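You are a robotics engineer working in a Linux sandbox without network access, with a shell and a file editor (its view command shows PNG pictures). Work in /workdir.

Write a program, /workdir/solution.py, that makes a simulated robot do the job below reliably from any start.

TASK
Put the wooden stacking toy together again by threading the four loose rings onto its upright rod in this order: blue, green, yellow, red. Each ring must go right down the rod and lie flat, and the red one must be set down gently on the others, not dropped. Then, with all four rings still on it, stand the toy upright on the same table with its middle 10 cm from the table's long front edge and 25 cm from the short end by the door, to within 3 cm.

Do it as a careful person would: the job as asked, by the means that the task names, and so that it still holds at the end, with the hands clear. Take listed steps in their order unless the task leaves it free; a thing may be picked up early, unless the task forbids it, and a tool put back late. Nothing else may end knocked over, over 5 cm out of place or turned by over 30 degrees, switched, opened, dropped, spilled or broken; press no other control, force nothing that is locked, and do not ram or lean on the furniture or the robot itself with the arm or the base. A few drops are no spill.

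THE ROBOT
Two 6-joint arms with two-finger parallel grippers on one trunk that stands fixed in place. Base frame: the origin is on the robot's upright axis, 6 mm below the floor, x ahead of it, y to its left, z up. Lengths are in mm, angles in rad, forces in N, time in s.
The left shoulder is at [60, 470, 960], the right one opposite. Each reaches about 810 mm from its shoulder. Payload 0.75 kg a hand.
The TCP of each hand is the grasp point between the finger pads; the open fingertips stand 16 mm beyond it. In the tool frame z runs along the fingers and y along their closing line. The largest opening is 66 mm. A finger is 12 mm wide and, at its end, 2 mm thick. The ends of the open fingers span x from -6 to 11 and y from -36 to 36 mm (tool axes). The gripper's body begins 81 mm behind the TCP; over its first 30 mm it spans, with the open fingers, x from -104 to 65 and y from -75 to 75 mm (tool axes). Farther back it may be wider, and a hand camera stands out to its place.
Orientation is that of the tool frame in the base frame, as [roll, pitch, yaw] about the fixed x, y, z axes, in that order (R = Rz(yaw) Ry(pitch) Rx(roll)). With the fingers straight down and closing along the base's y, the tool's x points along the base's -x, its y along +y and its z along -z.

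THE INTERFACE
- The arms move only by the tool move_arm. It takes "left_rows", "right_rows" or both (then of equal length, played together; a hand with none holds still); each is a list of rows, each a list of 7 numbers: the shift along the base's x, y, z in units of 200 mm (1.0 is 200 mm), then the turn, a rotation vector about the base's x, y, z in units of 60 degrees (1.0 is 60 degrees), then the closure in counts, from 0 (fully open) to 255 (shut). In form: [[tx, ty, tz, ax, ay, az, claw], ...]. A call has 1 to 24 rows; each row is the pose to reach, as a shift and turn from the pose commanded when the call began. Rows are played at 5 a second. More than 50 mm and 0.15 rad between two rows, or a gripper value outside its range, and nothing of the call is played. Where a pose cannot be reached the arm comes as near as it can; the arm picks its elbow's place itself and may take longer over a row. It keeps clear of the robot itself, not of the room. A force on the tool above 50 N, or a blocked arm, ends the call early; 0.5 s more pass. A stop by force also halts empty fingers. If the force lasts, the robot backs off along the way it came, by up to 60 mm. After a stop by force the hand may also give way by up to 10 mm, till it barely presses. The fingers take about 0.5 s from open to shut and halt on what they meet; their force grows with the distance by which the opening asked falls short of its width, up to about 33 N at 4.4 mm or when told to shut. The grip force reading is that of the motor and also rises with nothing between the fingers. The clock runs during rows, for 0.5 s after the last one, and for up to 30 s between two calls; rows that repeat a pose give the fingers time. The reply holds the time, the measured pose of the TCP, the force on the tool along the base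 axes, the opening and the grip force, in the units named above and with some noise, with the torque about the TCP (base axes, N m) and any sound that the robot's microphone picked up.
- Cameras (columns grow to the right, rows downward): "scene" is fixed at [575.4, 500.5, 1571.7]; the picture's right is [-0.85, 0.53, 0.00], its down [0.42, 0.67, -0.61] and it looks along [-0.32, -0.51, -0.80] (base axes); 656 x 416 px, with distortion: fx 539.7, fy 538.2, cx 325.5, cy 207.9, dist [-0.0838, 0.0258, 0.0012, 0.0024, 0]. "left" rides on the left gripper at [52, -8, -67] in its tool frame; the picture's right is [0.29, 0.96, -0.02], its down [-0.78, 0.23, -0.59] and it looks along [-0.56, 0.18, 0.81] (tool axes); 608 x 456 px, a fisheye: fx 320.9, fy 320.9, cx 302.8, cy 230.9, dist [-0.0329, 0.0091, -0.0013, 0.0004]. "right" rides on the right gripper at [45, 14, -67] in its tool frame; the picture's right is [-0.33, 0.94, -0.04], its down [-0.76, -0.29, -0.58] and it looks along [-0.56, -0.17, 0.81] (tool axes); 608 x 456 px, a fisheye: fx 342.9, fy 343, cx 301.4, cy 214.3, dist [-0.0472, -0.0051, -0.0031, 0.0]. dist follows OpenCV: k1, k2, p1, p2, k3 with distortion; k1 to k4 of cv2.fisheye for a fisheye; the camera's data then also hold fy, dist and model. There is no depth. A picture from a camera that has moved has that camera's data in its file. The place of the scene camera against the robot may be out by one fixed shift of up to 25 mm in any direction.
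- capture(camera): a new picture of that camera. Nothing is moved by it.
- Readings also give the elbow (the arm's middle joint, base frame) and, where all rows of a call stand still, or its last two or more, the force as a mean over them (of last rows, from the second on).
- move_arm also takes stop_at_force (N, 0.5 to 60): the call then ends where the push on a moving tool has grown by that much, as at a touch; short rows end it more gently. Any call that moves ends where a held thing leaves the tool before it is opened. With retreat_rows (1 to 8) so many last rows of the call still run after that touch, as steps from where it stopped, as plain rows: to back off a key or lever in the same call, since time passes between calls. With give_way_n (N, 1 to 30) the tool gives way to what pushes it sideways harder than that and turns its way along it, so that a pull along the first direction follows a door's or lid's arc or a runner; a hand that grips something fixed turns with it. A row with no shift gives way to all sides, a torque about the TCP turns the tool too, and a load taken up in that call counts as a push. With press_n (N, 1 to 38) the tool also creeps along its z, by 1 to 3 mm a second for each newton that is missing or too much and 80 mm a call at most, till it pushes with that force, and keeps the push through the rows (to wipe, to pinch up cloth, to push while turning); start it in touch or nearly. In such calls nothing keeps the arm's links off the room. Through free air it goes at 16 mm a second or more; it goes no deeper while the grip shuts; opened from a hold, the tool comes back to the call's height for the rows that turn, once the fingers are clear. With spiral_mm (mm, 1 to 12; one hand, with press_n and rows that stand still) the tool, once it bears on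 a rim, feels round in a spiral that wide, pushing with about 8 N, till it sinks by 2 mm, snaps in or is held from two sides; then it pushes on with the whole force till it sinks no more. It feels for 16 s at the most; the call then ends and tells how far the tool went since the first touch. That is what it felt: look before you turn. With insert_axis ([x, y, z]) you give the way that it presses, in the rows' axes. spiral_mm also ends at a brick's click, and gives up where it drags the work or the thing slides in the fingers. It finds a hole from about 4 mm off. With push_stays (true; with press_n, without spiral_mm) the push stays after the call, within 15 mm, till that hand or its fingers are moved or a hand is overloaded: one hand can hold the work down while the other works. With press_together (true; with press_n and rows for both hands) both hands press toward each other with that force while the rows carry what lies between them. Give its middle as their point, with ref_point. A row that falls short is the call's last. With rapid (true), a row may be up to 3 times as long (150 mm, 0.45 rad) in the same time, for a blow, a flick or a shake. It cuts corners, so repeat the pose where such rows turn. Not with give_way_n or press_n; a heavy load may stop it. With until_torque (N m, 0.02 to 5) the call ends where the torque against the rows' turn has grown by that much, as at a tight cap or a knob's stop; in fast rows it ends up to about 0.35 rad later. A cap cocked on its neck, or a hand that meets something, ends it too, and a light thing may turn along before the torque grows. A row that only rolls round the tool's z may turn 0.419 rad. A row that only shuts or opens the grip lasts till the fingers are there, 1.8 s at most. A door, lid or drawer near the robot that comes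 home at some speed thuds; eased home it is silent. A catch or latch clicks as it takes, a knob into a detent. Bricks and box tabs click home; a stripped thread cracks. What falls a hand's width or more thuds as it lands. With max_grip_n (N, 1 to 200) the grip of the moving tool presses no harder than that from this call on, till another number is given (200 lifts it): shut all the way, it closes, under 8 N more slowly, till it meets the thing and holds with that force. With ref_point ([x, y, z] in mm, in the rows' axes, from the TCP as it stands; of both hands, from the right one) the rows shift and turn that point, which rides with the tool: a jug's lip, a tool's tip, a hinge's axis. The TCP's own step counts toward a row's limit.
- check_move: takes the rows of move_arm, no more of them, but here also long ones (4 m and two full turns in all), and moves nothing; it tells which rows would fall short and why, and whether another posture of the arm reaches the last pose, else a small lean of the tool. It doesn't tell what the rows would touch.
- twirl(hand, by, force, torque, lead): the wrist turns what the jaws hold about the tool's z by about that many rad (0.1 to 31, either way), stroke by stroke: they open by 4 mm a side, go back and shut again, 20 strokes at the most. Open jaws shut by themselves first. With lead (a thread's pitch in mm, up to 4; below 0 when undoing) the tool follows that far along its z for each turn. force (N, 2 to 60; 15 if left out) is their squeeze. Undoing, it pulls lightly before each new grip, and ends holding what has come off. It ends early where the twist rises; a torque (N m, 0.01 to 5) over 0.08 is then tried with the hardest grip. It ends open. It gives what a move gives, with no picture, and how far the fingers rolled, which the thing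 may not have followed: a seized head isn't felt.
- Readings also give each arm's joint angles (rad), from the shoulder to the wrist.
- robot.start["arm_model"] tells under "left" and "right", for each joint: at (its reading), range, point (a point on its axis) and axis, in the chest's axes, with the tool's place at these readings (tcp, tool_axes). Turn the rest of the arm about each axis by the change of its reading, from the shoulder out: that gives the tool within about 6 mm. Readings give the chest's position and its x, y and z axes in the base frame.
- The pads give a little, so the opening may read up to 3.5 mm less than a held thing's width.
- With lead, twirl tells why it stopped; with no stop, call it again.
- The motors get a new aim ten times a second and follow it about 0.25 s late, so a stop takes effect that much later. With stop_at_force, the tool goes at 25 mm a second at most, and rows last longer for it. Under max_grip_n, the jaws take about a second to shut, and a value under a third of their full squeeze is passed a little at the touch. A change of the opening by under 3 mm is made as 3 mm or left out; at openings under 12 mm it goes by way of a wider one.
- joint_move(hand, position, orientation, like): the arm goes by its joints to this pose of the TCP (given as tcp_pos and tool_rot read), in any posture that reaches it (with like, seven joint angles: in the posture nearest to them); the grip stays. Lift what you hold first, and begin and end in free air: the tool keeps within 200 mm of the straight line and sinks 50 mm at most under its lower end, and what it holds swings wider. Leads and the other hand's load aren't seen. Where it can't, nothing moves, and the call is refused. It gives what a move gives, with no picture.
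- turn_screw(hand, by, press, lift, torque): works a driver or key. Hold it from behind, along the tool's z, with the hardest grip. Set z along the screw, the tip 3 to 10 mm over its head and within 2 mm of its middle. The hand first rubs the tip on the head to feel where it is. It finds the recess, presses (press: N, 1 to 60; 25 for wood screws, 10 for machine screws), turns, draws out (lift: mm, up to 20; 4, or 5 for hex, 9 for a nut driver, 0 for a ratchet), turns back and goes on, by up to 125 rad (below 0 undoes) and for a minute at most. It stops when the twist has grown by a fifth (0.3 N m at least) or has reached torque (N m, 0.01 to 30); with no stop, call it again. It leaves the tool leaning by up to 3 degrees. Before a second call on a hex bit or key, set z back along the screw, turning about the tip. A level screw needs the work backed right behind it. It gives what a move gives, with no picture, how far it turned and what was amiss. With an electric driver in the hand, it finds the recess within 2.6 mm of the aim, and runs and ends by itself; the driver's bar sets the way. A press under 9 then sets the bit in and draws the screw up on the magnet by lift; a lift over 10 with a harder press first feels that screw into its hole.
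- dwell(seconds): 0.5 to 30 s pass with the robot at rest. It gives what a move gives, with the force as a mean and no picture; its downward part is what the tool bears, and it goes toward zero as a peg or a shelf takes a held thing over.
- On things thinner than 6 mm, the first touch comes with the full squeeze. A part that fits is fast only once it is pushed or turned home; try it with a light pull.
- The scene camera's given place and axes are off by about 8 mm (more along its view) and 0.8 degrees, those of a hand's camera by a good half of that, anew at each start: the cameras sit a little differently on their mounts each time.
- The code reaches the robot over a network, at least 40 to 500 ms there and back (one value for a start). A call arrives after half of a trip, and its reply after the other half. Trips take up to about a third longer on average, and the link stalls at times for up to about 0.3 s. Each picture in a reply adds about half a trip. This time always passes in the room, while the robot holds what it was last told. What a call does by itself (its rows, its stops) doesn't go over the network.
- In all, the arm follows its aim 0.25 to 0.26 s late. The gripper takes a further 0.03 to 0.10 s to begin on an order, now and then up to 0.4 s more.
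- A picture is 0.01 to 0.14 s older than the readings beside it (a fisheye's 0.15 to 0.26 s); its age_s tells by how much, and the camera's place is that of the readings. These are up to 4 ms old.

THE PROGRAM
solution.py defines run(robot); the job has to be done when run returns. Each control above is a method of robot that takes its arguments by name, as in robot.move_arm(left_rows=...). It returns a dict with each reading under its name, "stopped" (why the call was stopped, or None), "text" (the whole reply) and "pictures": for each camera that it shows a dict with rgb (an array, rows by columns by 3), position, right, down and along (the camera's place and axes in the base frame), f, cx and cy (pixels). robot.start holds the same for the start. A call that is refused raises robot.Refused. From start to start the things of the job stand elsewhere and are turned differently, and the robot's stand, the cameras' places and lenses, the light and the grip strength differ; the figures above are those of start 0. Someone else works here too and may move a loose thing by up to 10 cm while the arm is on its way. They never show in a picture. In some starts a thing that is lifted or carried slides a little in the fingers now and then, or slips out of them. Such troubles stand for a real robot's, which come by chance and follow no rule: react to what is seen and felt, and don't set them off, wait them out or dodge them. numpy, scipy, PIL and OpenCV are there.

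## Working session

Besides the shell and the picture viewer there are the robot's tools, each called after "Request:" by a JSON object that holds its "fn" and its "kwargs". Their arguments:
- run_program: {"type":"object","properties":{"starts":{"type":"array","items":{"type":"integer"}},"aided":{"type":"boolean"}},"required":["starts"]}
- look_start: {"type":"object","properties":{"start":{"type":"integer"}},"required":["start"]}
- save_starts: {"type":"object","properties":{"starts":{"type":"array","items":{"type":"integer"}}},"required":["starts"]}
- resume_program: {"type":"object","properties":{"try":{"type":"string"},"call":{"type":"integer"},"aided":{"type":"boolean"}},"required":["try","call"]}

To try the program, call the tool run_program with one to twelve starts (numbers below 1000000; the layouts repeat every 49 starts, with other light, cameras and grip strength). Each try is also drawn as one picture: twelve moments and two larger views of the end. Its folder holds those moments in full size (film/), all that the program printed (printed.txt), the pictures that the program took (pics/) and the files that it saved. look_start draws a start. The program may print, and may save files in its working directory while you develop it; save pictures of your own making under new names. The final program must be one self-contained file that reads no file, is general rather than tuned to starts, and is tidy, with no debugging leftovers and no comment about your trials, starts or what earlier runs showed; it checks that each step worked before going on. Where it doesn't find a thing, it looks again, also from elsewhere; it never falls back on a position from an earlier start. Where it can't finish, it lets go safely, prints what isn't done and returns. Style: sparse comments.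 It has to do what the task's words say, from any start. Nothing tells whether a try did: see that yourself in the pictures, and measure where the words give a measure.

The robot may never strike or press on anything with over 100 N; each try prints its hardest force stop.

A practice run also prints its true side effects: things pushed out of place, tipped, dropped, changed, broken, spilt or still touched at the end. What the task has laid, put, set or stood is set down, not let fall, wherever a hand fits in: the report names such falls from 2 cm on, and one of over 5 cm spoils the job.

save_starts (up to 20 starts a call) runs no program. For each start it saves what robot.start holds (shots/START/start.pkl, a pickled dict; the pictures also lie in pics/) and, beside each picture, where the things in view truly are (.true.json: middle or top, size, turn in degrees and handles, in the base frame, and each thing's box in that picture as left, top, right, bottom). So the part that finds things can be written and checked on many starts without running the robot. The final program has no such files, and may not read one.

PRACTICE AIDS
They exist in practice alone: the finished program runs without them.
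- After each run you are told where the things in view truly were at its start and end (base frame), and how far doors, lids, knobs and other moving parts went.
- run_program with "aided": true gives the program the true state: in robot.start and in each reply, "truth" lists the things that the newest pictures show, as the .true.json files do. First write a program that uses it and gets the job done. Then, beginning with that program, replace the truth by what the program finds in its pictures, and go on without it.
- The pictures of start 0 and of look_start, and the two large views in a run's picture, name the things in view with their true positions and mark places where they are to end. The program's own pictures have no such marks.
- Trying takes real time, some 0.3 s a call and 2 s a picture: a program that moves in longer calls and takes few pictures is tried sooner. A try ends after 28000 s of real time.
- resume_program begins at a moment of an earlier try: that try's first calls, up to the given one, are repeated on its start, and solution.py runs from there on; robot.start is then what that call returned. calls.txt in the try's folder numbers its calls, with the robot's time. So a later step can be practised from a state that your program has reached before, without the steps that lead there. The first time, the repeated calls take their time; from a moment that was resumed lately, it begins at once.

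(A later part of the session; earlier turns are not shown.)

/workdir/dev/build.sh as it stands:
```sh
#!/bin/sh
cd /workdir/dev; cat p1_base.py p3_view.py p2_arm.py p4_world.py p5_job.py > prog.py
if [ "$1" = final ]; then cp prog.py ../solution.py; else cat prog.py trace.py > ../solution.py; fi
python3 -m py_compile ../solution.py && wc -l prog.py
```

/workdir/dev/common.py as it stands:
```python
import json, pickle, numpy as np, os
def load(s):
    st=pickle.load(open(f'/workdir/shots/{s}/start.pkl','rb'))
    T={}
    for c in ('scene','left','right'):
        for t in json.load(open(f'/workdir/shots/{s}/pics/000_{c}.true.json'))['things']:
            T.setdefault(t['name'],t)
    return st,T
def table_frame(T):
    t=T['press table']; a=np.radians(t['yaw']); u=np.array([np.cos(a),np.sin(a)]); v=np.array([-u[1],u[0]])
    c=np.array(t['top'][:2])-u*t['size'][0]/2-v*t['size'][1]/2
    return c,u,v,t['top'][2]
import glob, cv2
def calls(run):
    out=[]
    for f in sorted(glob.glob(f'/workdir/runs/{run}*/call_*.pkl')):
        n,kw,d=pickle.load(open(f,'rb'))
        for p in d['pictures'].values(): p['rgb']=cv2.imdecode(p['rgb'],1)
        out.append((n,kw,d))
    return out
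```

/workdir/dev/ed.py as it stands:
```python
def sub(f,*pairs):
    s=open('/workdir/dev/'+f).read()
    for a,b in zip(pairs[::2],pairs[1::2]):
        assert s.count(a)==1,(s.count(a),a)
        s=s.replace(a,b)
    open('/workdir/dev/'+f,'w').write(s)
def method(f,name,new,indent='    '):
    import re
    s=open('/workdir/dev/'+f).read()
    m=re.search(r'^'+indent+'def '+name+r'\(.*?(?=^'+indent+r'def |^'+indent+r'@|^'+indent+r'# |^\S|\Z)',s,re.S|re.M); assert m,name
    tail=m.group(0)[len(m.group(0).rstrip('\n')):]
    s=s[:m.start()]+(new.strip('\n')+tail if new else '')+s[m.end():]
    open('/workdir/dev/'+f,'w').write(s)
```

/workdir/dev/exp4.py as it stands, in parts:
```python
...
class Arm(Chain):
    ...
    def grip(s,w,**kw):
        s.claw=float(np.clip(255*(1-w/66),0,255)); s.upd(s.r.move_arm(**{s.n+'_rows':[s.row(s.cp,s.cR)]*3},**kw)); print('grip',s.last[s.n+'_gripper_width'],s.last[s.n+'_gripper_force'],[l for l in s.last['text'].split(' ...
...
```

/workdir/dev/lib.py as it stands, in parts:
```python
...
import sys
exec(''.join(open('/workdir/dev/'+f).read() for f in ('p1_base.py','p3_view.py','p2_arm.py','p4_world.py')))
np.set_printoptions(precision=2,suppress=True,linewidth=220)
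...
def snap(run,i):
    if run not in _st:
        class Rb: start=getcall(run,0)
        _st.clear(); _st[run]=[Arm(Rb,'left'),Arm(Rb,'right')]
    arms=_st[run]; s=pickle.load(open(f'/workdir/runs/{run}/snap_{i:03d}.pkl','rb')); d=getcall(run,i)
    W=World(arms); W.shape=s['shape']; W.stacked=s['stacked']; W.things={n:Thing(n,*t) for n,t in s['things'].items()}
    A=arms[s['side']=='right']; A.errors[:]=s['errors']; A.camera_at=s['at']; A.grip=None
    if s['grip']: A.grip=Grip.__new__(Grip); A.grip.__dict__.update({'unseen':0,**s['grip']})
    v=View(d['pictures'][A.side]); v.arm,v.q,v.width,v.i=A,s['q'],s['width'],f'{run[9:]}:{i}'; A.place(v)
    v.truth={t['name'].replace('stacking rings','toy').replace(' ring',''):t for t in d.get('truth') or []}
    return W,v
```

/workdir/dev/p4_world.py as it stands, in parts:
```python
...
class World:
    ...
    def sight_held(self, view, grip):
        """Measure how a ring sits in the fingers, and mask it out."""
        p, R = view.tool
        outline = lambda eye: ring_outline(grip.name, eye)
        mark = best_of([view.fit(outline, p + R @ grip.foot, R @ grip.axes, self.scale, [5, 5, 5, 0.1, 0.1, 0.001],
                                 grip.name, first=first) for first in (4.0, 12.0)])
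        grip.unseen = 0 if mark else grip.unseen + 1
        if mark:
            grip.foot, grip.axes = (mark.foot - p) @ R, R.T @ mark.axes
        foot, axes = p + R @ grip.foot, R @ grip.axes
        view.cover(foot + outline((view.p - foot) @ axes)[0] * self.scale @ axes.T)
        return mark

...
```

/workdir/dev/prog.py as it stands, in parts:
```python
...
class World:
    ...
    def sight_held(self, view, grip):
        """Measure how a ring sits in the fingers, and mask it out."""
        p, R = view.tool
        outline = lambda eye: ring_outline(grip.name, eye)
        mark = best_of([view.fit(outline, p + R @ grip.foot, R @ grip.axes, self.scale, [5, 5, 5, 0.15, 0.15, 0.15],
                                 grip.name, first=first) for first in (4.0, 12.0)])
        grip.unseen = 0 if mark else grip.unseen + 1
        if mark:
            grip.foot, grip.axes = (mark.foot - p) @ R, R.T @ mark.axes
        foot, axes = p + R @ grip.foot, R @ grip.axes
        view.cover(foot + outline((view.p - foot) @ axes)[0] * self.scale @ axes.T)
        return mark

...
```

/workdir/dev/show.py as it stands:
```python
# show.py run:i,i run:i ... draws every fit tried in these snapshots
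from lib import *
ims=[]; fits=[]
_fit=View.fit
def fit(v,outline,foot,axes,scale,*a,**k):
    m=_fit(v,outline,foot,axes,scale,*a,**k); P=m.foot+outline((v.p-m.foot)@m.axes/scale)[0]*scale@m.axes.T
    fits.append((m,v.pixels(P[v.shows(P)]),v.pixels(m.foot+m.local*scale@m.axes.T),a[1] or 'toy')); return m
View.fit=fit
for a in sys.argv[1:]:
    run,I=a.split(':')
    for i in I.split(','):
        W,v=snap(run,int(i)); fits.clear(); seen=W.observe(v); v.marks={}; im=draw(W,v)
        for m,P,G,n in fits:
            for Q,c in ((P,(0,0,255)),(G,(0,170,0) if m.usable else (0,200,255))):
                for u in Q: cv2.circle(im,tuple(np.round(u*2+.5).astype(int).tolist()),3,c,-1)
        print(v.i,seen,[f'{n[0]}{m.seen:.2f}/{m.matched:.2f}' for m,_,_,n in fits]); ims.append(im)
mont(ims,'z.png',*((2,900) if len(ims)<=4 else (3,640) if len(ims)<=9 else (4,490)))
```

View /workdir/dev/z.png

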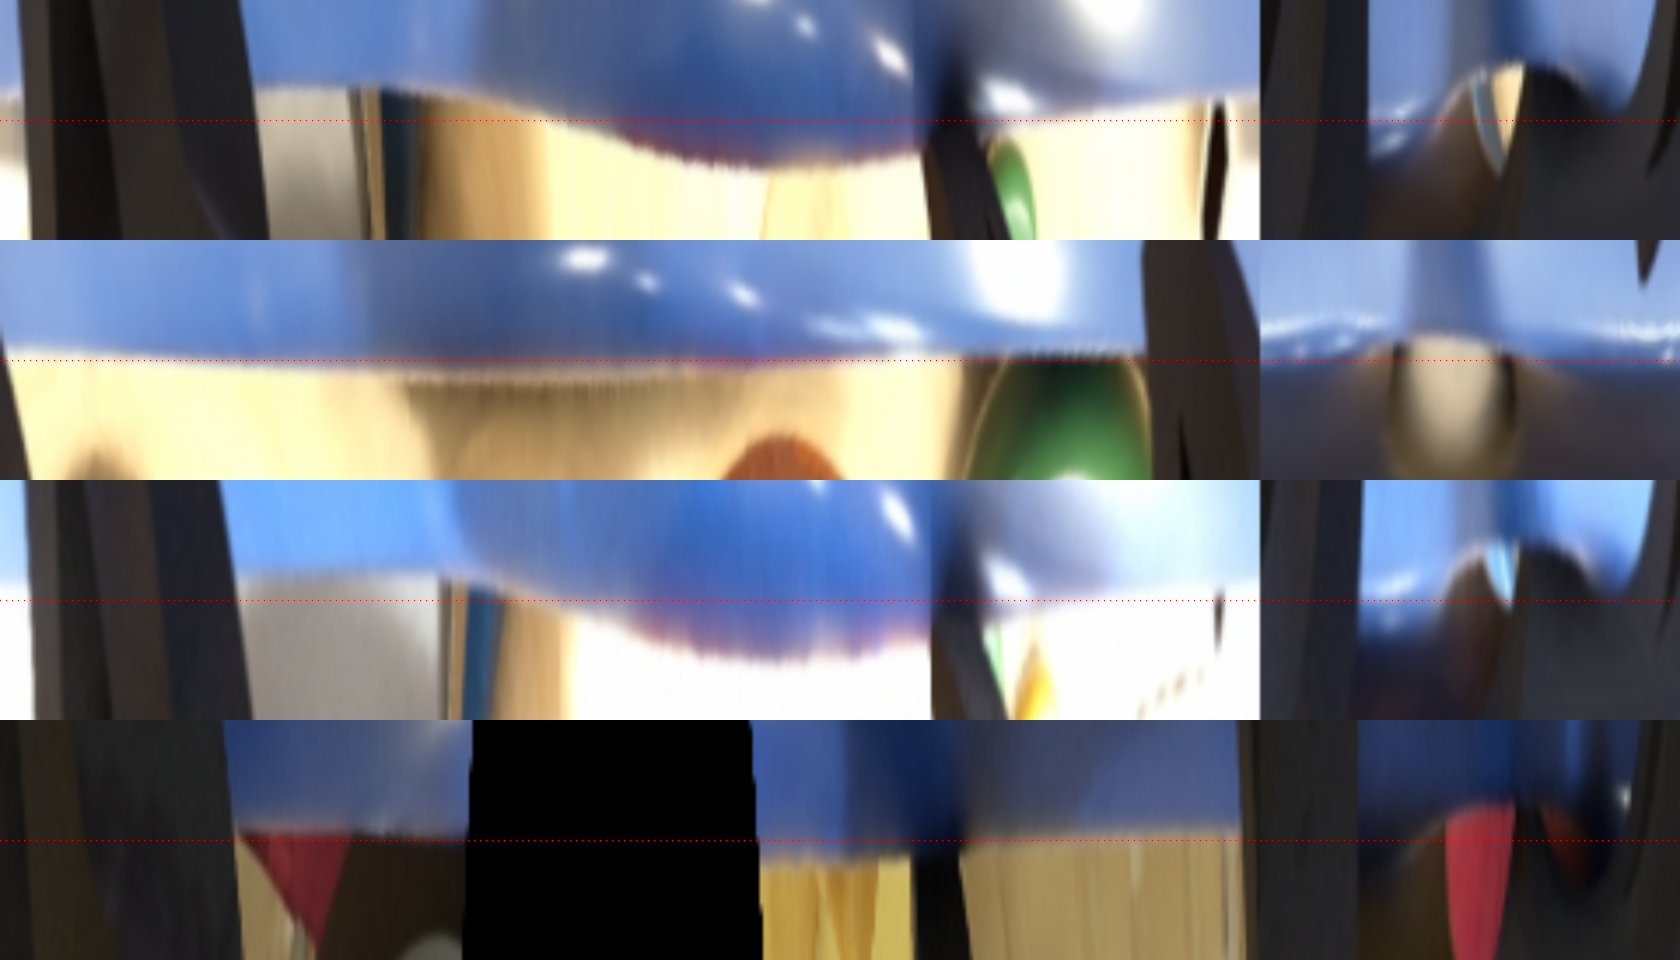

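```bash
cd /workdir/dev && python3 - <<'E'
from ed import *
sub('p4_world.py','[5, 5, 5, 0.15, 0.15, 0.15]','[5, 5, 5, 0.1, 0.1, 0.001]')
sub('lib.py',"A.grip.__dict__.update(s['grip'])","A.grip.__dict__.update({'unseen':0,**s['grip']})")
E
python3 show.py 009_start0:36,41,68 009_start8:35,43,58,18,11 009_start9:38; ./build.sh
```

```text
0:36 {'blue', 'toy'} ['b0.62/0.93', 'b0.62/0.88', 'g0.09/1.00', 'g0.09/1.00', 'y0.39/0.84', 'y0.39/0.84', 't0.76/0.84', 't0.76/0.84']
0:41 {'blue', 'yellow'} ['b0.61/0.92', 'b0.61/0.95', 'g0.36/0.78', 'g0.36/0.78', 'y1.00/0.72', 'y1.00/0.72', 't0.18/1.00', 't0.18/1.00']
0:68 {'blue'} ['b0.67/0.91', 'b0.67/0.91', 'y0.67/0.67', 'y0.67/0.67', 'r0.08/1.00', 'r0.08/1.00', 't0.08/1.00', 't0.08/1.00']
8:35 {'blue'} ['b0.89/0.86', 'b0.89/0.86', 'g0.73/0.66', 'g0.73/0.66', 'y0.59/0.08', 'y0.70/0.31', 'r1.00/0.67', 'r1.00/0.69']
8:43 {'blue'} ['b0.67/0.88', 'b0.67/0.88', 'g0.20/1.00', 'g0.20/1.00', 'y0.25/0.75', 'r0.30/0.00', 't0.78/0.59', 't0.78/0.59']
8:58 {'red'} ['b0.75/0.52', 'g1.00/0.50', 'g1.00/0.50', 'y0.61/0.38', 'r0.58/0.81', 'r0.58/0.81', 't0.85/0.64', 't0.85/0.64']
8:18 {'green', 'toy', 'red'} ['b0.97/0.66', 'b0.97/0.66', 'g0.86/0.73', 'g0.86/0.73', 'y1.00/0.14', 'y0.78/0.32', 'r1.00/0.73', 'r1.00/0.73', 't1.00/0.72', 't1.00/0.72']
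1211 prog.pyTraceback (most recent call last):
  File "/workdir/dev/show.py", line 12, in <module>
    W,v=snap(run,int(i)); fits.clear(); seen=W.observe(v); v.marks={}; im=draw(W,v)
        ~~~~^^^^^^^^^^^^
  File "/workdir/dev/lib.py", line 37, in snap
    arms=_st[run]; s=pickle.load(open(f'/workdir/runs/{run}/snap_{i:03d}.pkl','rb')); d=getcall(run,i)
                                 ~~~~^^^^^^^^^^^^^^^^^^^^^^^^^^^^^^^^^^^^^^^^^^^^^^
FileNotFoundError: [Errno 2] No such file or directory: '/workdir/runs/009_start8/snap_011.pkl'
```

View /workdir/dev/z.png

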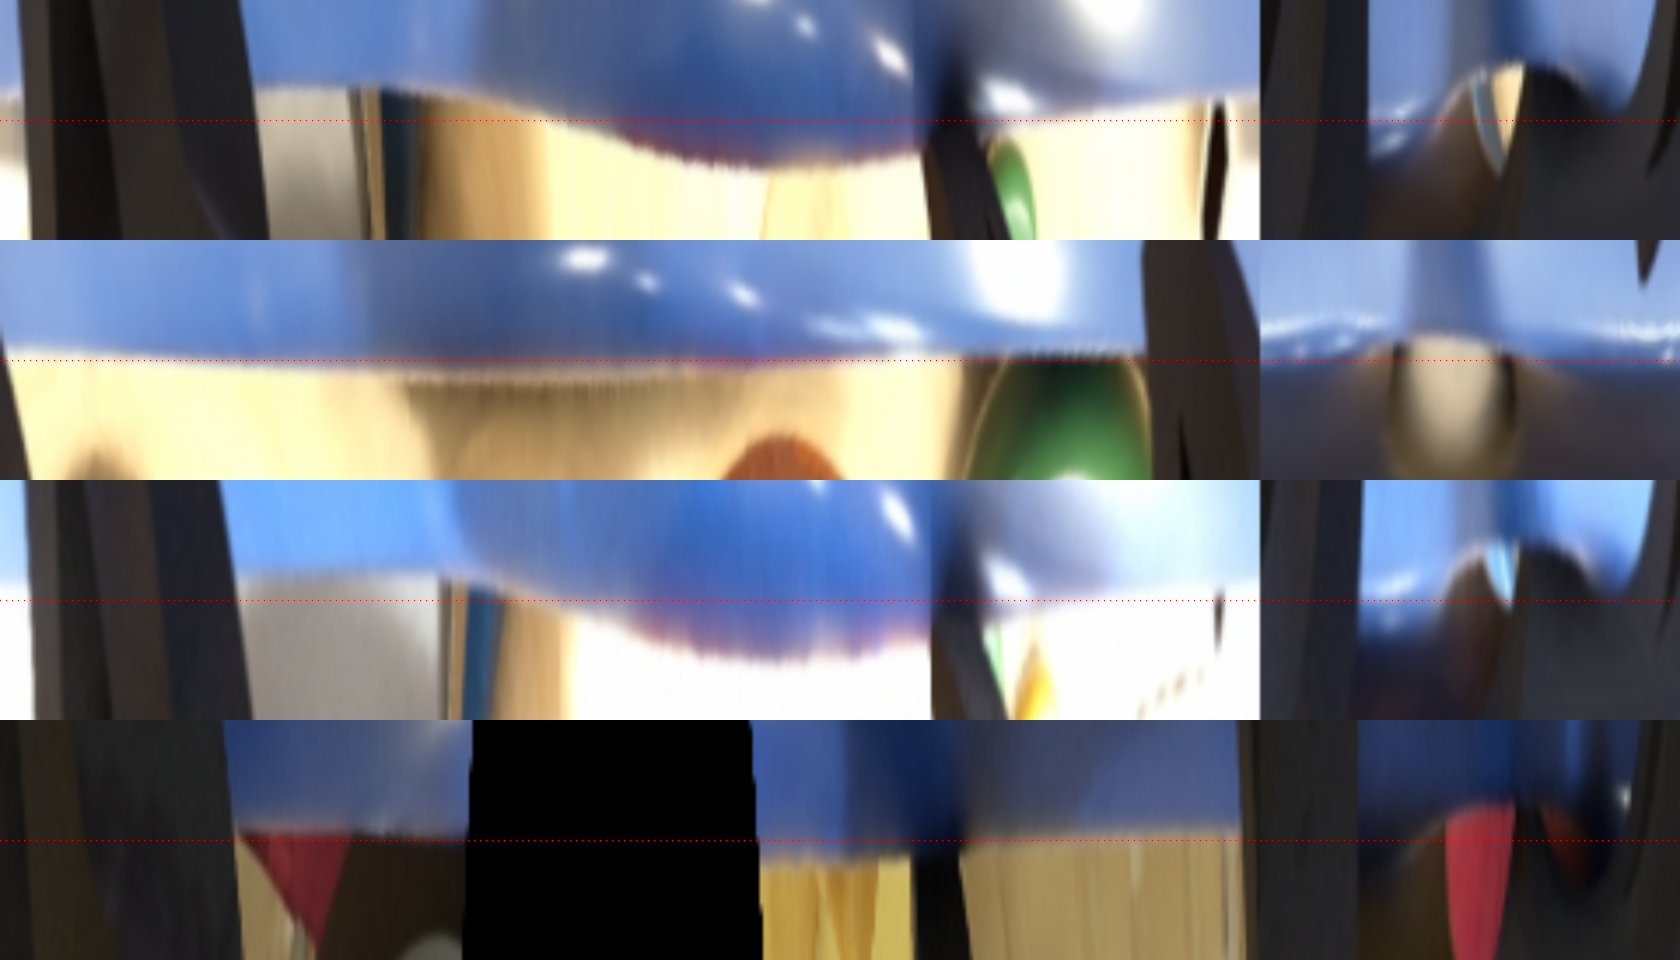

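```bash
cd /workdir/dev && ./build.sh && wc -l *.py && cat p1_base.py p3_view.py
```

```text
1211 prog.py
    12 a1.py
    45 a2.py
    26 a3.py
    60 a4.py
    63 a5.py
    12 a6.py
    47 a7.py
    20 common.py
    13 ed.py
    28 exp1.py
    34 exp2.py
    22 exp3.py
    85 exp4.py
    38 exp_base.py
    25 kin.py
    43 lib.py
    12 mont.py
    99 p1_base.py
   187 p2_arm.py
   217 p3_view.py
   242 p4_world.py
   466 p5_job.py
  1211 prog.py
    26 rec.py
    17 replay.py
    17 show.py
    17 t1.py
    18 t2.py
    20 t3.py
    36 t4.py
    26 t5.py
    34 t6.py
    10 t7.py
    35 t8.py
    19 t9.py
    11 t_scene.py
    87 trace.py
    37 vis0.py
  3417 total
"""Thread the four rings onto the stacking toy, then stand the toy at its place on the table."""
import copy
import itertools
import time

import cv2
import numpy as np
from scipy.spatial.transform import Rotation

ORDER = ("blue", "green", "yellow", "red")
GOAL = np.array([250.0, 100.0])  # from the short end, from the front edge
UP = np.array([0.0, 0.0, 1.0])

# Proportions of the toy in mm; its actual size is measured.
RADIUS = {"blue": 51.7, "green": 45.3, "yellow": 39.5, "red": 27.5, "toy": 55.2}
THICK, RIM, HOLE, HOLE_RIM = 21.0, 8.2, 13.1, 2.5
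BASE_LOW, BASE_TOP, BASE_RIM = 7.0, 12.5, 2.5
ROD, ROD_TOP, ROD_RIM = 9.4, 131.3, 5.0
WEIGHT = {"blue": 0.1, "green": 0.08, "yellow": 0.06, "red": 0.03, "toy": 0.35}  # kg, roughly

TIP = np.array([3.0, 0.0, 16.8])  # middle of the fingertips in the tool frame
JOINTS = [0, 1, 3, 4, 5, 6]
OPEN = 66.0
REACH = 585.0  # of the wrist, from the shoulder
DECK_FRONT, DECK_TOP = 195.0, 835.0  # the robot's own deck


class Trouble(Exception):
    """A step did not work out."""


class Unseen(Trouble):
    """A thing is not where it was thought to be."""


class Lost(Exception):
    """The job cannot be finished."""


def title(name):
    return name if name == "toy" else f"{name} ring"


def unit(v):
    return v / (np.linalg.norm(v, axis=-1, keepdims=True) + 1e-12)


def turn(rotvec):
    return cv2.Rodrigues(np.asarray(rotvec, float))[0]


def rotvec_of(R):
    return Rotation.from_matrix(R).as_rotvec()


def heading(angle):
    return np.stack([np.cos(angle), np.sin(angle), np.zeros_like(angle, float)], -1)


def bearing(v):
    return np.arctan2(v[1], v[0])


def apart(a, b):
    return np.linalg.norm((np.asarray(a) - b)[..., :2], axis=-1)


def at_height(p, z):
    return np.array([p[0], p[1], z])


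def around(n):
    return heading(np.linspace(0, 2 * np.pi, n, endpoint=False))


def disc(centre, radius, step):
    t = np.arange(-(radius // step), radius // step + 1) * step
    grid = np.stack(np.meshgrid(t, t, [0.0]), -1).reshape(-1, 3)
    return centre + grid[apart(grid, 0) <= radius]


def levelled(R, up):
    """R after the least turn that makes its own direction up point upward."""
    axis = np.cross(R @ up, UP)
    return turn(unit(axis) * angle_between(R @ up, UP)) @ R


def angle_between(a, b):
    return np.arctan2(np.linalg.norm(np.cross(a, b)), a @ b)


def pointing(azimuth, tilt):
    """Tool axes with the fingers down, swung by tilt toward the azimuth, closing across it."""
    d = heading(azimuth)
    z = d * np.sin(tilt) - UP * np.cos(tilt)
    x = -d * np.cos(tilt) - UP * np.sin(tilt)
    return np.column_stack([x, np.cross(z, x), z])


def facing(points, along, eye, outward):
    """Normals of an edge as seen from the eye."""
    n = unit(np.cross(along, points - eye))
    return n * np.sign((n * outward).sum(-1, keepdims=True))


def drum_outline(eye, radius, rim, low, high, spokes):
    """Silhouette (points, normals) of an upright cylinder with rounded rims."""
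    hub = spokes * (radius - rim)
    out = ((eye - hub) * spokes).sum(-1, keepdims=True)
    hub = hub + UP * np.where(out > rim, low + rim, high - rim)
    rise = (eye - hub)[..., 2:]
    slope = np.arctan2(rise, out) - np.arccos(np.minimum(rim / np.hypot(out, rise), 1))
    normals = spokes * np.cos(slope) + UP * np.sin(slope)
    return hub + rim * normals, normals


def ring_outline(colour, eye, n=48):
    spokes = around(n // 3)
    hub = spokes * (HOLE + HOLE_RIM) + UP * (THICK - HOLE_RIM)
    slope = np.minimum(np.arctan2(eye[2] - hub[:, 2], ((eye - hub) * spokes).sum(-1)) + np.pi / 2, np.pi)
    hole = hub + HOLE_RIM * (spokes * np.cos(slope)[:, None] + UP * np.sin(slope)[:, None])
    points, normals = drum_outline(eye, RADIUS[colour], RIM, 0, THICK, around(n))
    return np.vstack([points, hole]), np.vstack([normals, facing(hole, np.cross(UP, spokes), eye, -spokes)])


def toy_outline(rings, eye):
    """Silhouette of the free part of the rod and, while it is bare, of the base; eye may be many places."""
    eye = eye[..., None, :]
    toward = np.arctan2(eye[..., 1], eye[..., 0])
    half = np.arccos(np.minimum(ROD / (apart(eye, 0) + 1e-6), 1))
    far = heading(toward + np.pi + (np.pi - half - 0.2) * np.linspace(-1, 1, 12))
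    parts = [drum_outline(eye, ROD, ROD_RIM, ROD_TOP - 2 * ROD_RIM, ROD_TOP, far)]
    heights = np.linspace(BASE_TOP + rings * THICK + 5, ROD_TOP - 4, 12)[:, None]
    for side in (heading(toward - half), heading(toward + half)):
        parts.append((ROD * side + UP * heights, side + 0 * heights))
    if not rings:
        parts.append(drum_outline(eye, RADIUS["toy"], BASE_RIM, BASE_LOW, BASE_TOP, around(36)))
    return [np.concatenate(part, -2) for part in zip(*parts)]


def finger_corners(back, width, side):
    """Corners of a finger's section, that far behind its tip, in the tool frame."""
    return np.array([[x, side * (width / 2 + y), TIP[2] - back]
                     for x in (-1.95 - 0.353 * back, 7.92 + 0.204 * back)
                     for y in (0.096 * back, 1.87 + 0.424 * back)])


def finger_outline(width, eye):
    points, normals = [], []
    for side in (-1, 1):
        tip, root = finger_corners(0, width, side), finger_corners(28, width, side)
        middle = (tip.mean(0) + root.mean(0)) / 2
        for a, b, n in ((tip[0], root[0], 10), (tip[0], tip[2], 5), (tip[3], root[3], 10)):
            points.append(a + (b - a) * np.linspace(0.12, 0.88, n)[:, None])
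            normals.append(facing(points[-1], b - a, eye, points[-1] - middle))
    return np.vstack(points), np.vstack(normals)


def tint(rgb, colour):
    """How strongly pixels show a colour, whatever their brightness."""
    r, g, b = np.moveaxis(rgb, -1, 0)
    bright = np.maximum(np.maximum(r, g), b) + 25
    if colour == "finger":
        return -0.3 * np.log(bright)
    if colour == "blue":
        return np.maximum(np.minimum(b - r, 3 * (b - g)), 0) / bright
    if colour == "green":
        return np.maximum(np.minimum(g - r, 2 * (g - b)), 0) / bright
    if colour == "yellow":
        return np.maximum(np.minimum(r, g) - b - 0.5 * np.abs(r - g), 0) / bright
    return np.maximum(r - g - 0.5 * np.maximum(g - b, 0), 0) / bright


def sample(image, uv):
    flat = uv.reshape(-1, 2).astype(np.float32)
    padded = np.resize(flat, (len(flat) // 1000 + 1, 1000, 2))
    values = cv2.remap(image, padded, None, cv2.INTER_LINEAR)
    return values.reshape(-1, *image.shape[2:])[:len(flat)].reshape(uv.shape[:-1] + image.shape[2:])


class View:
    """One picture with its lens and its pose p, R."""

    def __init__(self, picture):
        self.rgb = cv2.GaussianBlur(np.asarray(picture["rgb"], np.float32), (0, 0), 0.7)
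        axes = np.column_stack([picture["right"], picture["down"], picture["along"]])
        self.p, self.R = np.array(picture["position"], float), Rotation.from_matrix(axes).as_matrix()
        self.f = np.array([picture["f"], picture.get("fy", picture["f"])])
        self.centre = np.array([picture["cx"], picture["cy"]])
        self.dist = np.r_[picture.get("dist", []), np.zeros(5)]
        self.fisheye = picture.get("model") == "fisheye"
        self.clear = np.zeros(self.rgb.shape[:2], np.uint8)
        self.clear[4:-4, 4:-4] = 1
        if self.fisheye:
            black = cv2.erode((self.rgb.max(-1) < 6).astype(np.uint8), np.ones((5, 5)))
            self.clear[cv2.dilate(black, np.ones((17, 17))) > 0] = 0
        self.arm = self.q = self.width = self.tool = None
        self.marks = {}  # thing: its sighting

    def pixels(self, points):
        x, y, z = np.moveaxis(((points - self.p) @ self.R).astype(np.float32), -1, 0)
        k = self.dist.astype(np.float32)
        if self.fisheye:
            r = np.hypot(x, y) + 1e-6
            t = np.minimum(np.arctan2(r, z), 1.45)
            gain = t * (1 + t * t * (k[0] + t * t * (k[1] + t * t * (k[2] + t * t * k[3])))) / r
            u, v = x * gain, y * gain
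        else:
            x, y = x / np.maximum(z, 1), y / np.maximum(z, 1)
            r2 = np.minimum(x * x + y * y, 1.2)
            gain = 1 + r2 * (k[0] + r2 * (k[1] + r2 * k[4]))
            u = x * gain + 2 * k[2] * x * y + k[3] * (r2 + 2 * x * x)
            v = y * gain + k[2] * (r2 + 2 * y * y) + 2 * k[3] * x * y
        return np.clip(np.stack([u, v], -1) * self.f + self.centre, -3000, 3000)

    def cover(self, points):
        hull = cv2.convexHull(self.pixels(points).astype(np.int32))
        cv2.fillConvexPoly(self.clear, hull, 0)
        cv2.polylines(self.clear, [hull], True, 0, 7)

    def cover_fingers(self):
        p, R = self.tool
        for side in (-1, 1):
            tip, waist, knuckle, root = (finger_corners(back, self.width, side) for back in (0, 40, 50, 80))
            bulge = [0, 11 * side, 0]
            for part in ([tip, waist], [waist, knuckle + bulge, root, root + bulge]):
                self.cover(p + np.vstack(part) @ R.T)

    def shows(self, points, solids=()):
        """Which points are in the open: not behind a finger or an upright (foot, radius, height) cylinder."""
        seen = sample(self.clear, self.pixels(points)) > 0
        ray = self.p - points
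        for foot, radius, height in solids:
            last = np.clip((foot[2] + height - points[..., 2]) / ray[..., 2], 0, 1)
            t = ((foot - points) * ray)[..., :2].sum(-1) / ((ray[..., :2] ** 2).sum(-1) + 1e-9)
            seen &= (apart(points + ray * np.clip(t, 0, last)[..., None], foot) > radius) | (last == 0)
        return seen

    def contrast(self, colour, points, normals, margin):
        field = tint(self.rgb, colour)
        inner, outer = (sample(field, self.pixels(points + s * margin * normals)) for s in (-1, 1))
        return np.clip((inner - outer) / 0.14, -0.5, 1)

    def alignment(self, points, normals, blur):
        """From 1 where the picture has an edge along the outline to -1 where it has one across."""
        smooth = cv2.GaussianBlur(self.rgb, (0, 0), 0.7)
        gx, gy = (cv2.Sobel(smooth, -1, *d, scale=0.125) for d in ((1, 0), (0, 1)))
        xx, yy, xy = (cv2.GaussianBlur(g.sum(-1), (0, 0), blur) for g in (gx * gx, gy * gy, gx * gy))
        field = np.dstack([xx - yy, 2 * xy]) / (xx + yy + 6)[..., None]
        uv = self.pixels(points)
        u, v = np.moveaxis(unit(self.pixels(points + normals) - uv), -1, 0)
        return (sample(field, uv) * np.stack([u * u - v * v, 2 * u * v], -1)).sum(-1)

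    def edges(self, points, normals, span, colour=None):
        """Seek the edge within span pixels of each point; gives its plane through the camera, and which were found."""
        steps = np.arange(-span, span + 0.01, 0.5)
        rays = unit(points - self.p)

        def strip(offset):
            bent = rays[:, None] + normals[:, None] * (steps + offset)[..., None] / self.f[0]
            return sample(self.rgb, self.pixels(self.p + 500 * bent))

        power = np.linalg.norm(strip(0.5) - strip(-0.5), axis=-1)
        if colour:
            gloss = 1.5 + 2 * self.f[0] / np.linalg.norm(points - self.p, axis=1, keepdims=True)
            power *= np.clip(4 * (tint(strip(-gloss), colour) - tint(strip(2), colour)), 0, 1)
        best = np.clip(power.argmax(1), 1, power.shape[1] - 2)
        a, b, c = (power[np.arange(len(best)), best + k] for k in (-1, 0, 1))
        shift = steps[best] + 0.25 * np.clip((a - c) / (a - 2 * b + c - 1e-6), -1, 1)
        hits = unit(rays + normals * shift[:, None] / self.f[0])
        planes = unit(normals - hits * (hits * normals).sum(-1, keepdims=True)) @ self.R * self.f[0]
        return planes, (b > 2.5) & (b >= a) & (b >= c)

    def misfit(self, points, planes):
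        """Pixels from the points to their edges, and the gradient of that by the points."""
        rays = points - self.p
        slope = planes @ self.R.T / np.linalg.norm(rays, axis=1, keepdims=True)
        return (slope * rays).sum(1), slope

    def fit(self, outline, foot, axes, scale, slack, colour=None, solids=(), first=5.0):
        """Fit a thing's pose to its edges. Slack is how far its place (mm) and axes (rad) may be off."""
        change = np.zeros(6)
        per_mm = self.f[0] / np.linalg.norm(foot - self.p)
        for span in np.round(1.5 + per_mm * np.geomspace(first, 0.6, 5)):
            R = turn(change[3:]) @ axes
            local, normals = outline((self.p - foot - change[:3]) @ R / scale)
            points = foot + change[:3] + local * scale @ R.T
            seen = self.shows(points, solids)
            planes, found = self.edges(points, normals @ R.T, span, colour)
            local, planes = local[seen & found], planes[seen & found]
            for _ in range(4):
                spokes = local * scale @ (turn(change[3:]) @ axes).T
                error, slope = self.misfit(foot + change[:3] + spokes, planes)
                J = np.hstack([slope, np.cross(spokes, slope)])
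                weighted = J.T / (1 + (3 * error / span) ** 2)
                prior = np.diag(1 / np.square(slack))
                change -= np.linalg.solve(weighted @ J + prior, weighted @ error + prior @ change)
        good = np.abs(error) < 0.9 + 0.35 * per_mm
        return Sighting(foot + change[:3], turn(change[3:]) @ axes, local[good], planes[good],
                        seen.mean(), good.sum() / max(seen.sum(), 1))


class Sighting:
    """A fitted pose with the edges that support it, the part of the outline in view and the part of that matched."""

    def __init__(self, foot, axes, local, planes, seen, matched):
        self.foot, self.axes, self.local, self.planes = foot, axes, local, planes
        self.seen, self.matched = seen, matched
        self.usable = seen > 0.25 and matched > 0.55
        self.clear = seen > 0.45 and matched > 0.7


def best_of(sightings):
    return max((s for s in sightings if s.usable), key=lambda s: s.seen * s.matched ** 2, default=None)
```

```bash
cd /workdir/dev && cat p2_arm.py
```

```text
class Arm:
    """One arm. Poses are true ones: the readings plus the joint offsets found by the cameras."""

    def __init__(self, robot, side):
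        self.robot, self.side = robot, side
        model = robot.start["arm_model"][side]
        chest = np.round(robot.start["chest position"])
        self.zero = np.array(model["at"])[JOINTS]
        self.limits = np.array(model["range"])[JOINTS]
        self.points = np.array(model["point"])[JOINTS] + chest
        self.axes = unit(np.array(model["axis"])[JOINTS])
        self.tcp = np.array(model["tcp"]) + chest
        self.tool = Rotation.from_matrix(np.array(model["tool_axes"]).T).as_matrix()
        self.shoulder = self.points[1]
        self.hand_length = np.linalg.norm(self.tcp - self.points[4])
        self.calibrated = False
        self.errors = np.zeros(9)  # joint offsets, then the camera's turn about the fingertips
        self.offsets = self.errors[:6]
        self.sense = np.zeros(6)
        self.trim = np.zeros((2, 6))
        self.grip = None
        self.claw = 0.0
        self.synced = False
        self.read(robot.start)
        self.command = p, R = self.pose
        camera = View(robot.start["pictures"][side])
        self.told_mount = self.camera_at, self.camera_axes = (camera.p - p) @ R, R.T @ camera.R

    def read(self, reply):
        R = Rotation.from_euler("xyz", reply[f"{self.side}_tool_rot"]).as_matrix()
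        self.q = self.ik(reply[f"{self.side}_tcp_pos"], R, np.array(reply[f"{self.side}_joint angles"])[JOINTS])
        self.width = reply[f"{self.side}_gripper_width"]

    @property
    def pose(self):
        return self.fk(self.q + self.offsets)[:2]

    def fk(self, q):
        R, t, points, axes = np.eye(3), np.zeros(3), [], []
        for point, axis, angle in zip(self.points, self.axes, q - self.zero):
            points.append(R @ point + t)
            axes.append(R @ axis)
            R = R @ turn(axis * angle)
            t = points[-1] - R @ point
        return R @ self.tcp + t, R @ self.tool, np.array(points), np.array(axes)

    def ik(self, p, R, q):
        q = np.array(q, float)
        for _ in range(60):
            at, axes_now, points, axes = self.fk(q)
            error = np.r_[p - at, 200 * rotvec_of(R @ axes_now.T)]
            if np.abs(error).max() < 0.01:
                break
            J = np.vstack([np.cross(axes, at - points).T, 200 * axes.T])
            step = np.linalg.solve(J.T @ J + 4 * np.eye(6), J.T @ error)
            q += step * min(1.0, 0.25 / np.abs(step).max())
            q[2] = max(q[2], 0.1)
        return q

    def lag(self, q):
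        """How far each joint rests from its command: sag under gravity, and friction."""
        p, R, points, axes = self.fk(q)
        load = WEIGHT[self.grip.name] if self.grip else 0.0
        masses = [(points[2], 0.8, 1), (points[4], 0.5, 2), (p - 100 * R[:, 2], 0.8, 4), (p, load, 4)]
        torque = sum(-9.81e-3 * kg * np.cross(axes, at - points)[:, 2] * (np.arange(6) <= last)
                     for at, kg, last in masses)
        sag = torque * [0, 3.1, 1.8, 5.8, 6.5, 0]
        friction = np.array([3.2, 2.5 * abs(torque[1]), 7.5, 3.3, 4.8, 3.9])
        return (sag - self.sense * friction) / 1000 + self.trim[(self.sense > 0) * 1, np.arange(6)]

    def within_reach(self, p, R):
        """p, drawn in toward the shoulder if the arm is too short for it."""
        wrist = p - self.hand_length * R[:, 2] - self.shoulder
        excess = apart(wrist, 0) - np.sqrt(max(REACH ** 2 - wrist[2] ** 2, 0))
        return p - heading(bearing(wrist)) * max(excess, 0)

    def reaches(self, p, R):
        if apart(self.within_reach(p, R), p) > 0.1:
            return False
        q = self.ik(p, R, self.zero)
        inside = (q > self.limits[:, 0] + 0.12) & (q < self.limits[:, 1] - 0.12)
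        return inside.all() and q[4] > 0.3 and np.linalg.norm(self.fk(q)[0] - p) < 1

    def command_for(self, q):
        return self.fk(q - self.offsets - self.lag(q))[:2]

    def sync(self):
        """Give the arm a known command where it stands, since rows count from the last command."""
        p, R = self.command_for(self.q + self.offsets)
        try:
            reply = self.robot.joint_move(hand=self.side, position=p.tolist(), like=np.insert(self.q, 2, 0).tolist(),
                                          orientation=Rotation.from_matrix(R).as_euler("xyz").tolist())
        except self.robot.Refused:
            return
        self.read(reply)
        self.command, self.synced = (p, R), not reply["stopped"]

    def play(self, poses):
        for i in range(0, len(poses), 24):
            (p0, R0), part = self.command, poses[i:i + 24]
            rows = [np.r_[(p - p0) / 200, rotvec_of(R @ R0.T) * 3 / np.pi, self.claw].tolist() for p, R in part]
            try:
                reply = self.robot.move_arm(**{f"{self.side}_rows": rows})
            except self.robot.Refused as refusal:
                self.synced = False
                raise Trouble(f"a move was refused ({refusal})")
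            self.read(reply)
            self.command = part[-1]
            if reply["stopped"] or "out of reach" in reply["text"]:
                self.command, self.synced = self.fk(self.q)[:2], False
                raise Trouble(f"the {self.side} arm stopped short ({reply['stopped'] or 'out of reach'})")

    def go(self, p, R, step=35.0, free=True):
        """Move in a straight line, by step mm a row; gives how far from p the hand came to rest."""
        if not self.synced:
            self.sync()
        start, axes = self.pose
        swing = rotvec_of(R @ axes.T)
        n = int(max(np.linalg.norm(p - start) / step, np.linalg.norm(swing) / 0.11)) + 1
        path, commands = [self.q + self.offsets], []
        for k in range(1, n + 1):
            path.append(self.ik(start + (p - start) * k / n, turn(swing * k / n) @ axes, path[-1]))
            change = path[-1] - path[-2]
            self.sense = np.where(np.abs(change) > 7e-4, np.sign(change), self.sense)
            commands += [self.command_for(q) for q in path[len(commands):]]
        self.play(commands + commands[-1:])
        if free:
            error = self.q + self.offsets - path[-1]
            telling = (np.abs(self.q + self.offsets - path[0]) > 0.002) | (error * self.sense < 0)
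            self.trim[(self.sense > 0) * 1, np.arange(6)] += 0.35 * np.clip(error, -0.006, 0.006) * telling
            np.clip(self.trim, -0.02, 0.02, out=self.trim)
        return np.linalg.norm(self.pose[0] - p)

    def settle(self, p, R, step=5.0):
        for _ in range(3):
            if self.go(p, R, step) < 1.4:
                break

    def open_to(self, width):
        self.claw = np.clip(255 * (1 - width / OPEN), 0, 255)
        self.play([self.command] * 3)

    def mount(self):
        R = turn(self.errors[6:])
        return TIP + R @ (self.camera_at - TIP), R @ self.camera_axes

    def hull(self, width):
        """Points on the fingers, the gripper's body and the camera, in the tool frame."""
        fingers = [finger_corners(back, width + 22 * (back > 45), side) for back in range(0, 81, 10) for side in (-1, 1)]
        body = list(itertools.product(np.linspace(-104, 65, 9), np.linspace(-75, 75, 8), (-81, -115)))
        camera = np.array(list(itertools.product((-23, 0, 23), (-23, 0, 23), (-26, 2))))
        return np.vstack([*fingers, body, self.camera_at + camera @ self.camera_axes.T])

    def capture(self):
        time.sleep(0.5)
        view = View(self.robot.capture(camera=self.side)["pictures"][self.side])
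        R = view.R @ self.told_mount[1].T
        view.arm, view.width = self, self.width
        view.q = self.q = self.ik(view.p - R @ self.told_mount[0], R, self.q)
        self.place(view)
        return view

    def place(self, view):
        """Set a picture's pose; gives its derivative by the arm's errors."""
        p, R, points, axes = self.fk(view.q + self.offsets)
        at, camera = self.mount()
        view.tool = p, R
        view.p, view.R = p + R @ at, R @ camera
        points, axes = np.vstack([points, [p + R @ TIP] * 3]), np.vstack([axes, R.T])
        return np.vstack([np.cross(axes, view.p - points).T, axes.T])

    def find_fingers(self, views):
        """Correct the camera's place on the hand by where it sees the fingers."""
        still = copy.copy(views[0])
        still.rgb = np.mean([view.rgb for view in views], 0)
        still.p, still.R = self.mount()
        points, normals = finger_outline(still.width, still.p)
        across = np.arange(-12, 12.1, 1.0)
        shifts = np.stack(np.meshgrid(across, across, 2 * across), -1).reshape(-1, 3) @ still.R.T
        score = still.contrast("finger", shifts[:, None] + points, normals, 1.0).mean(1)
        fingers = still.fit(lambda eye: finger_outline(still.width, eye), shifts[score.argmax()], np.eye(3), 1.0,
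                            [5, 5, 5, 1e-4, 1e-4, 1e-4], "finger", first=1.5)
        self.calibrated = fingers.matched > 0.7
        if self.calibrated:
            self.camera_at = self.camera_at - fingers.foot
```

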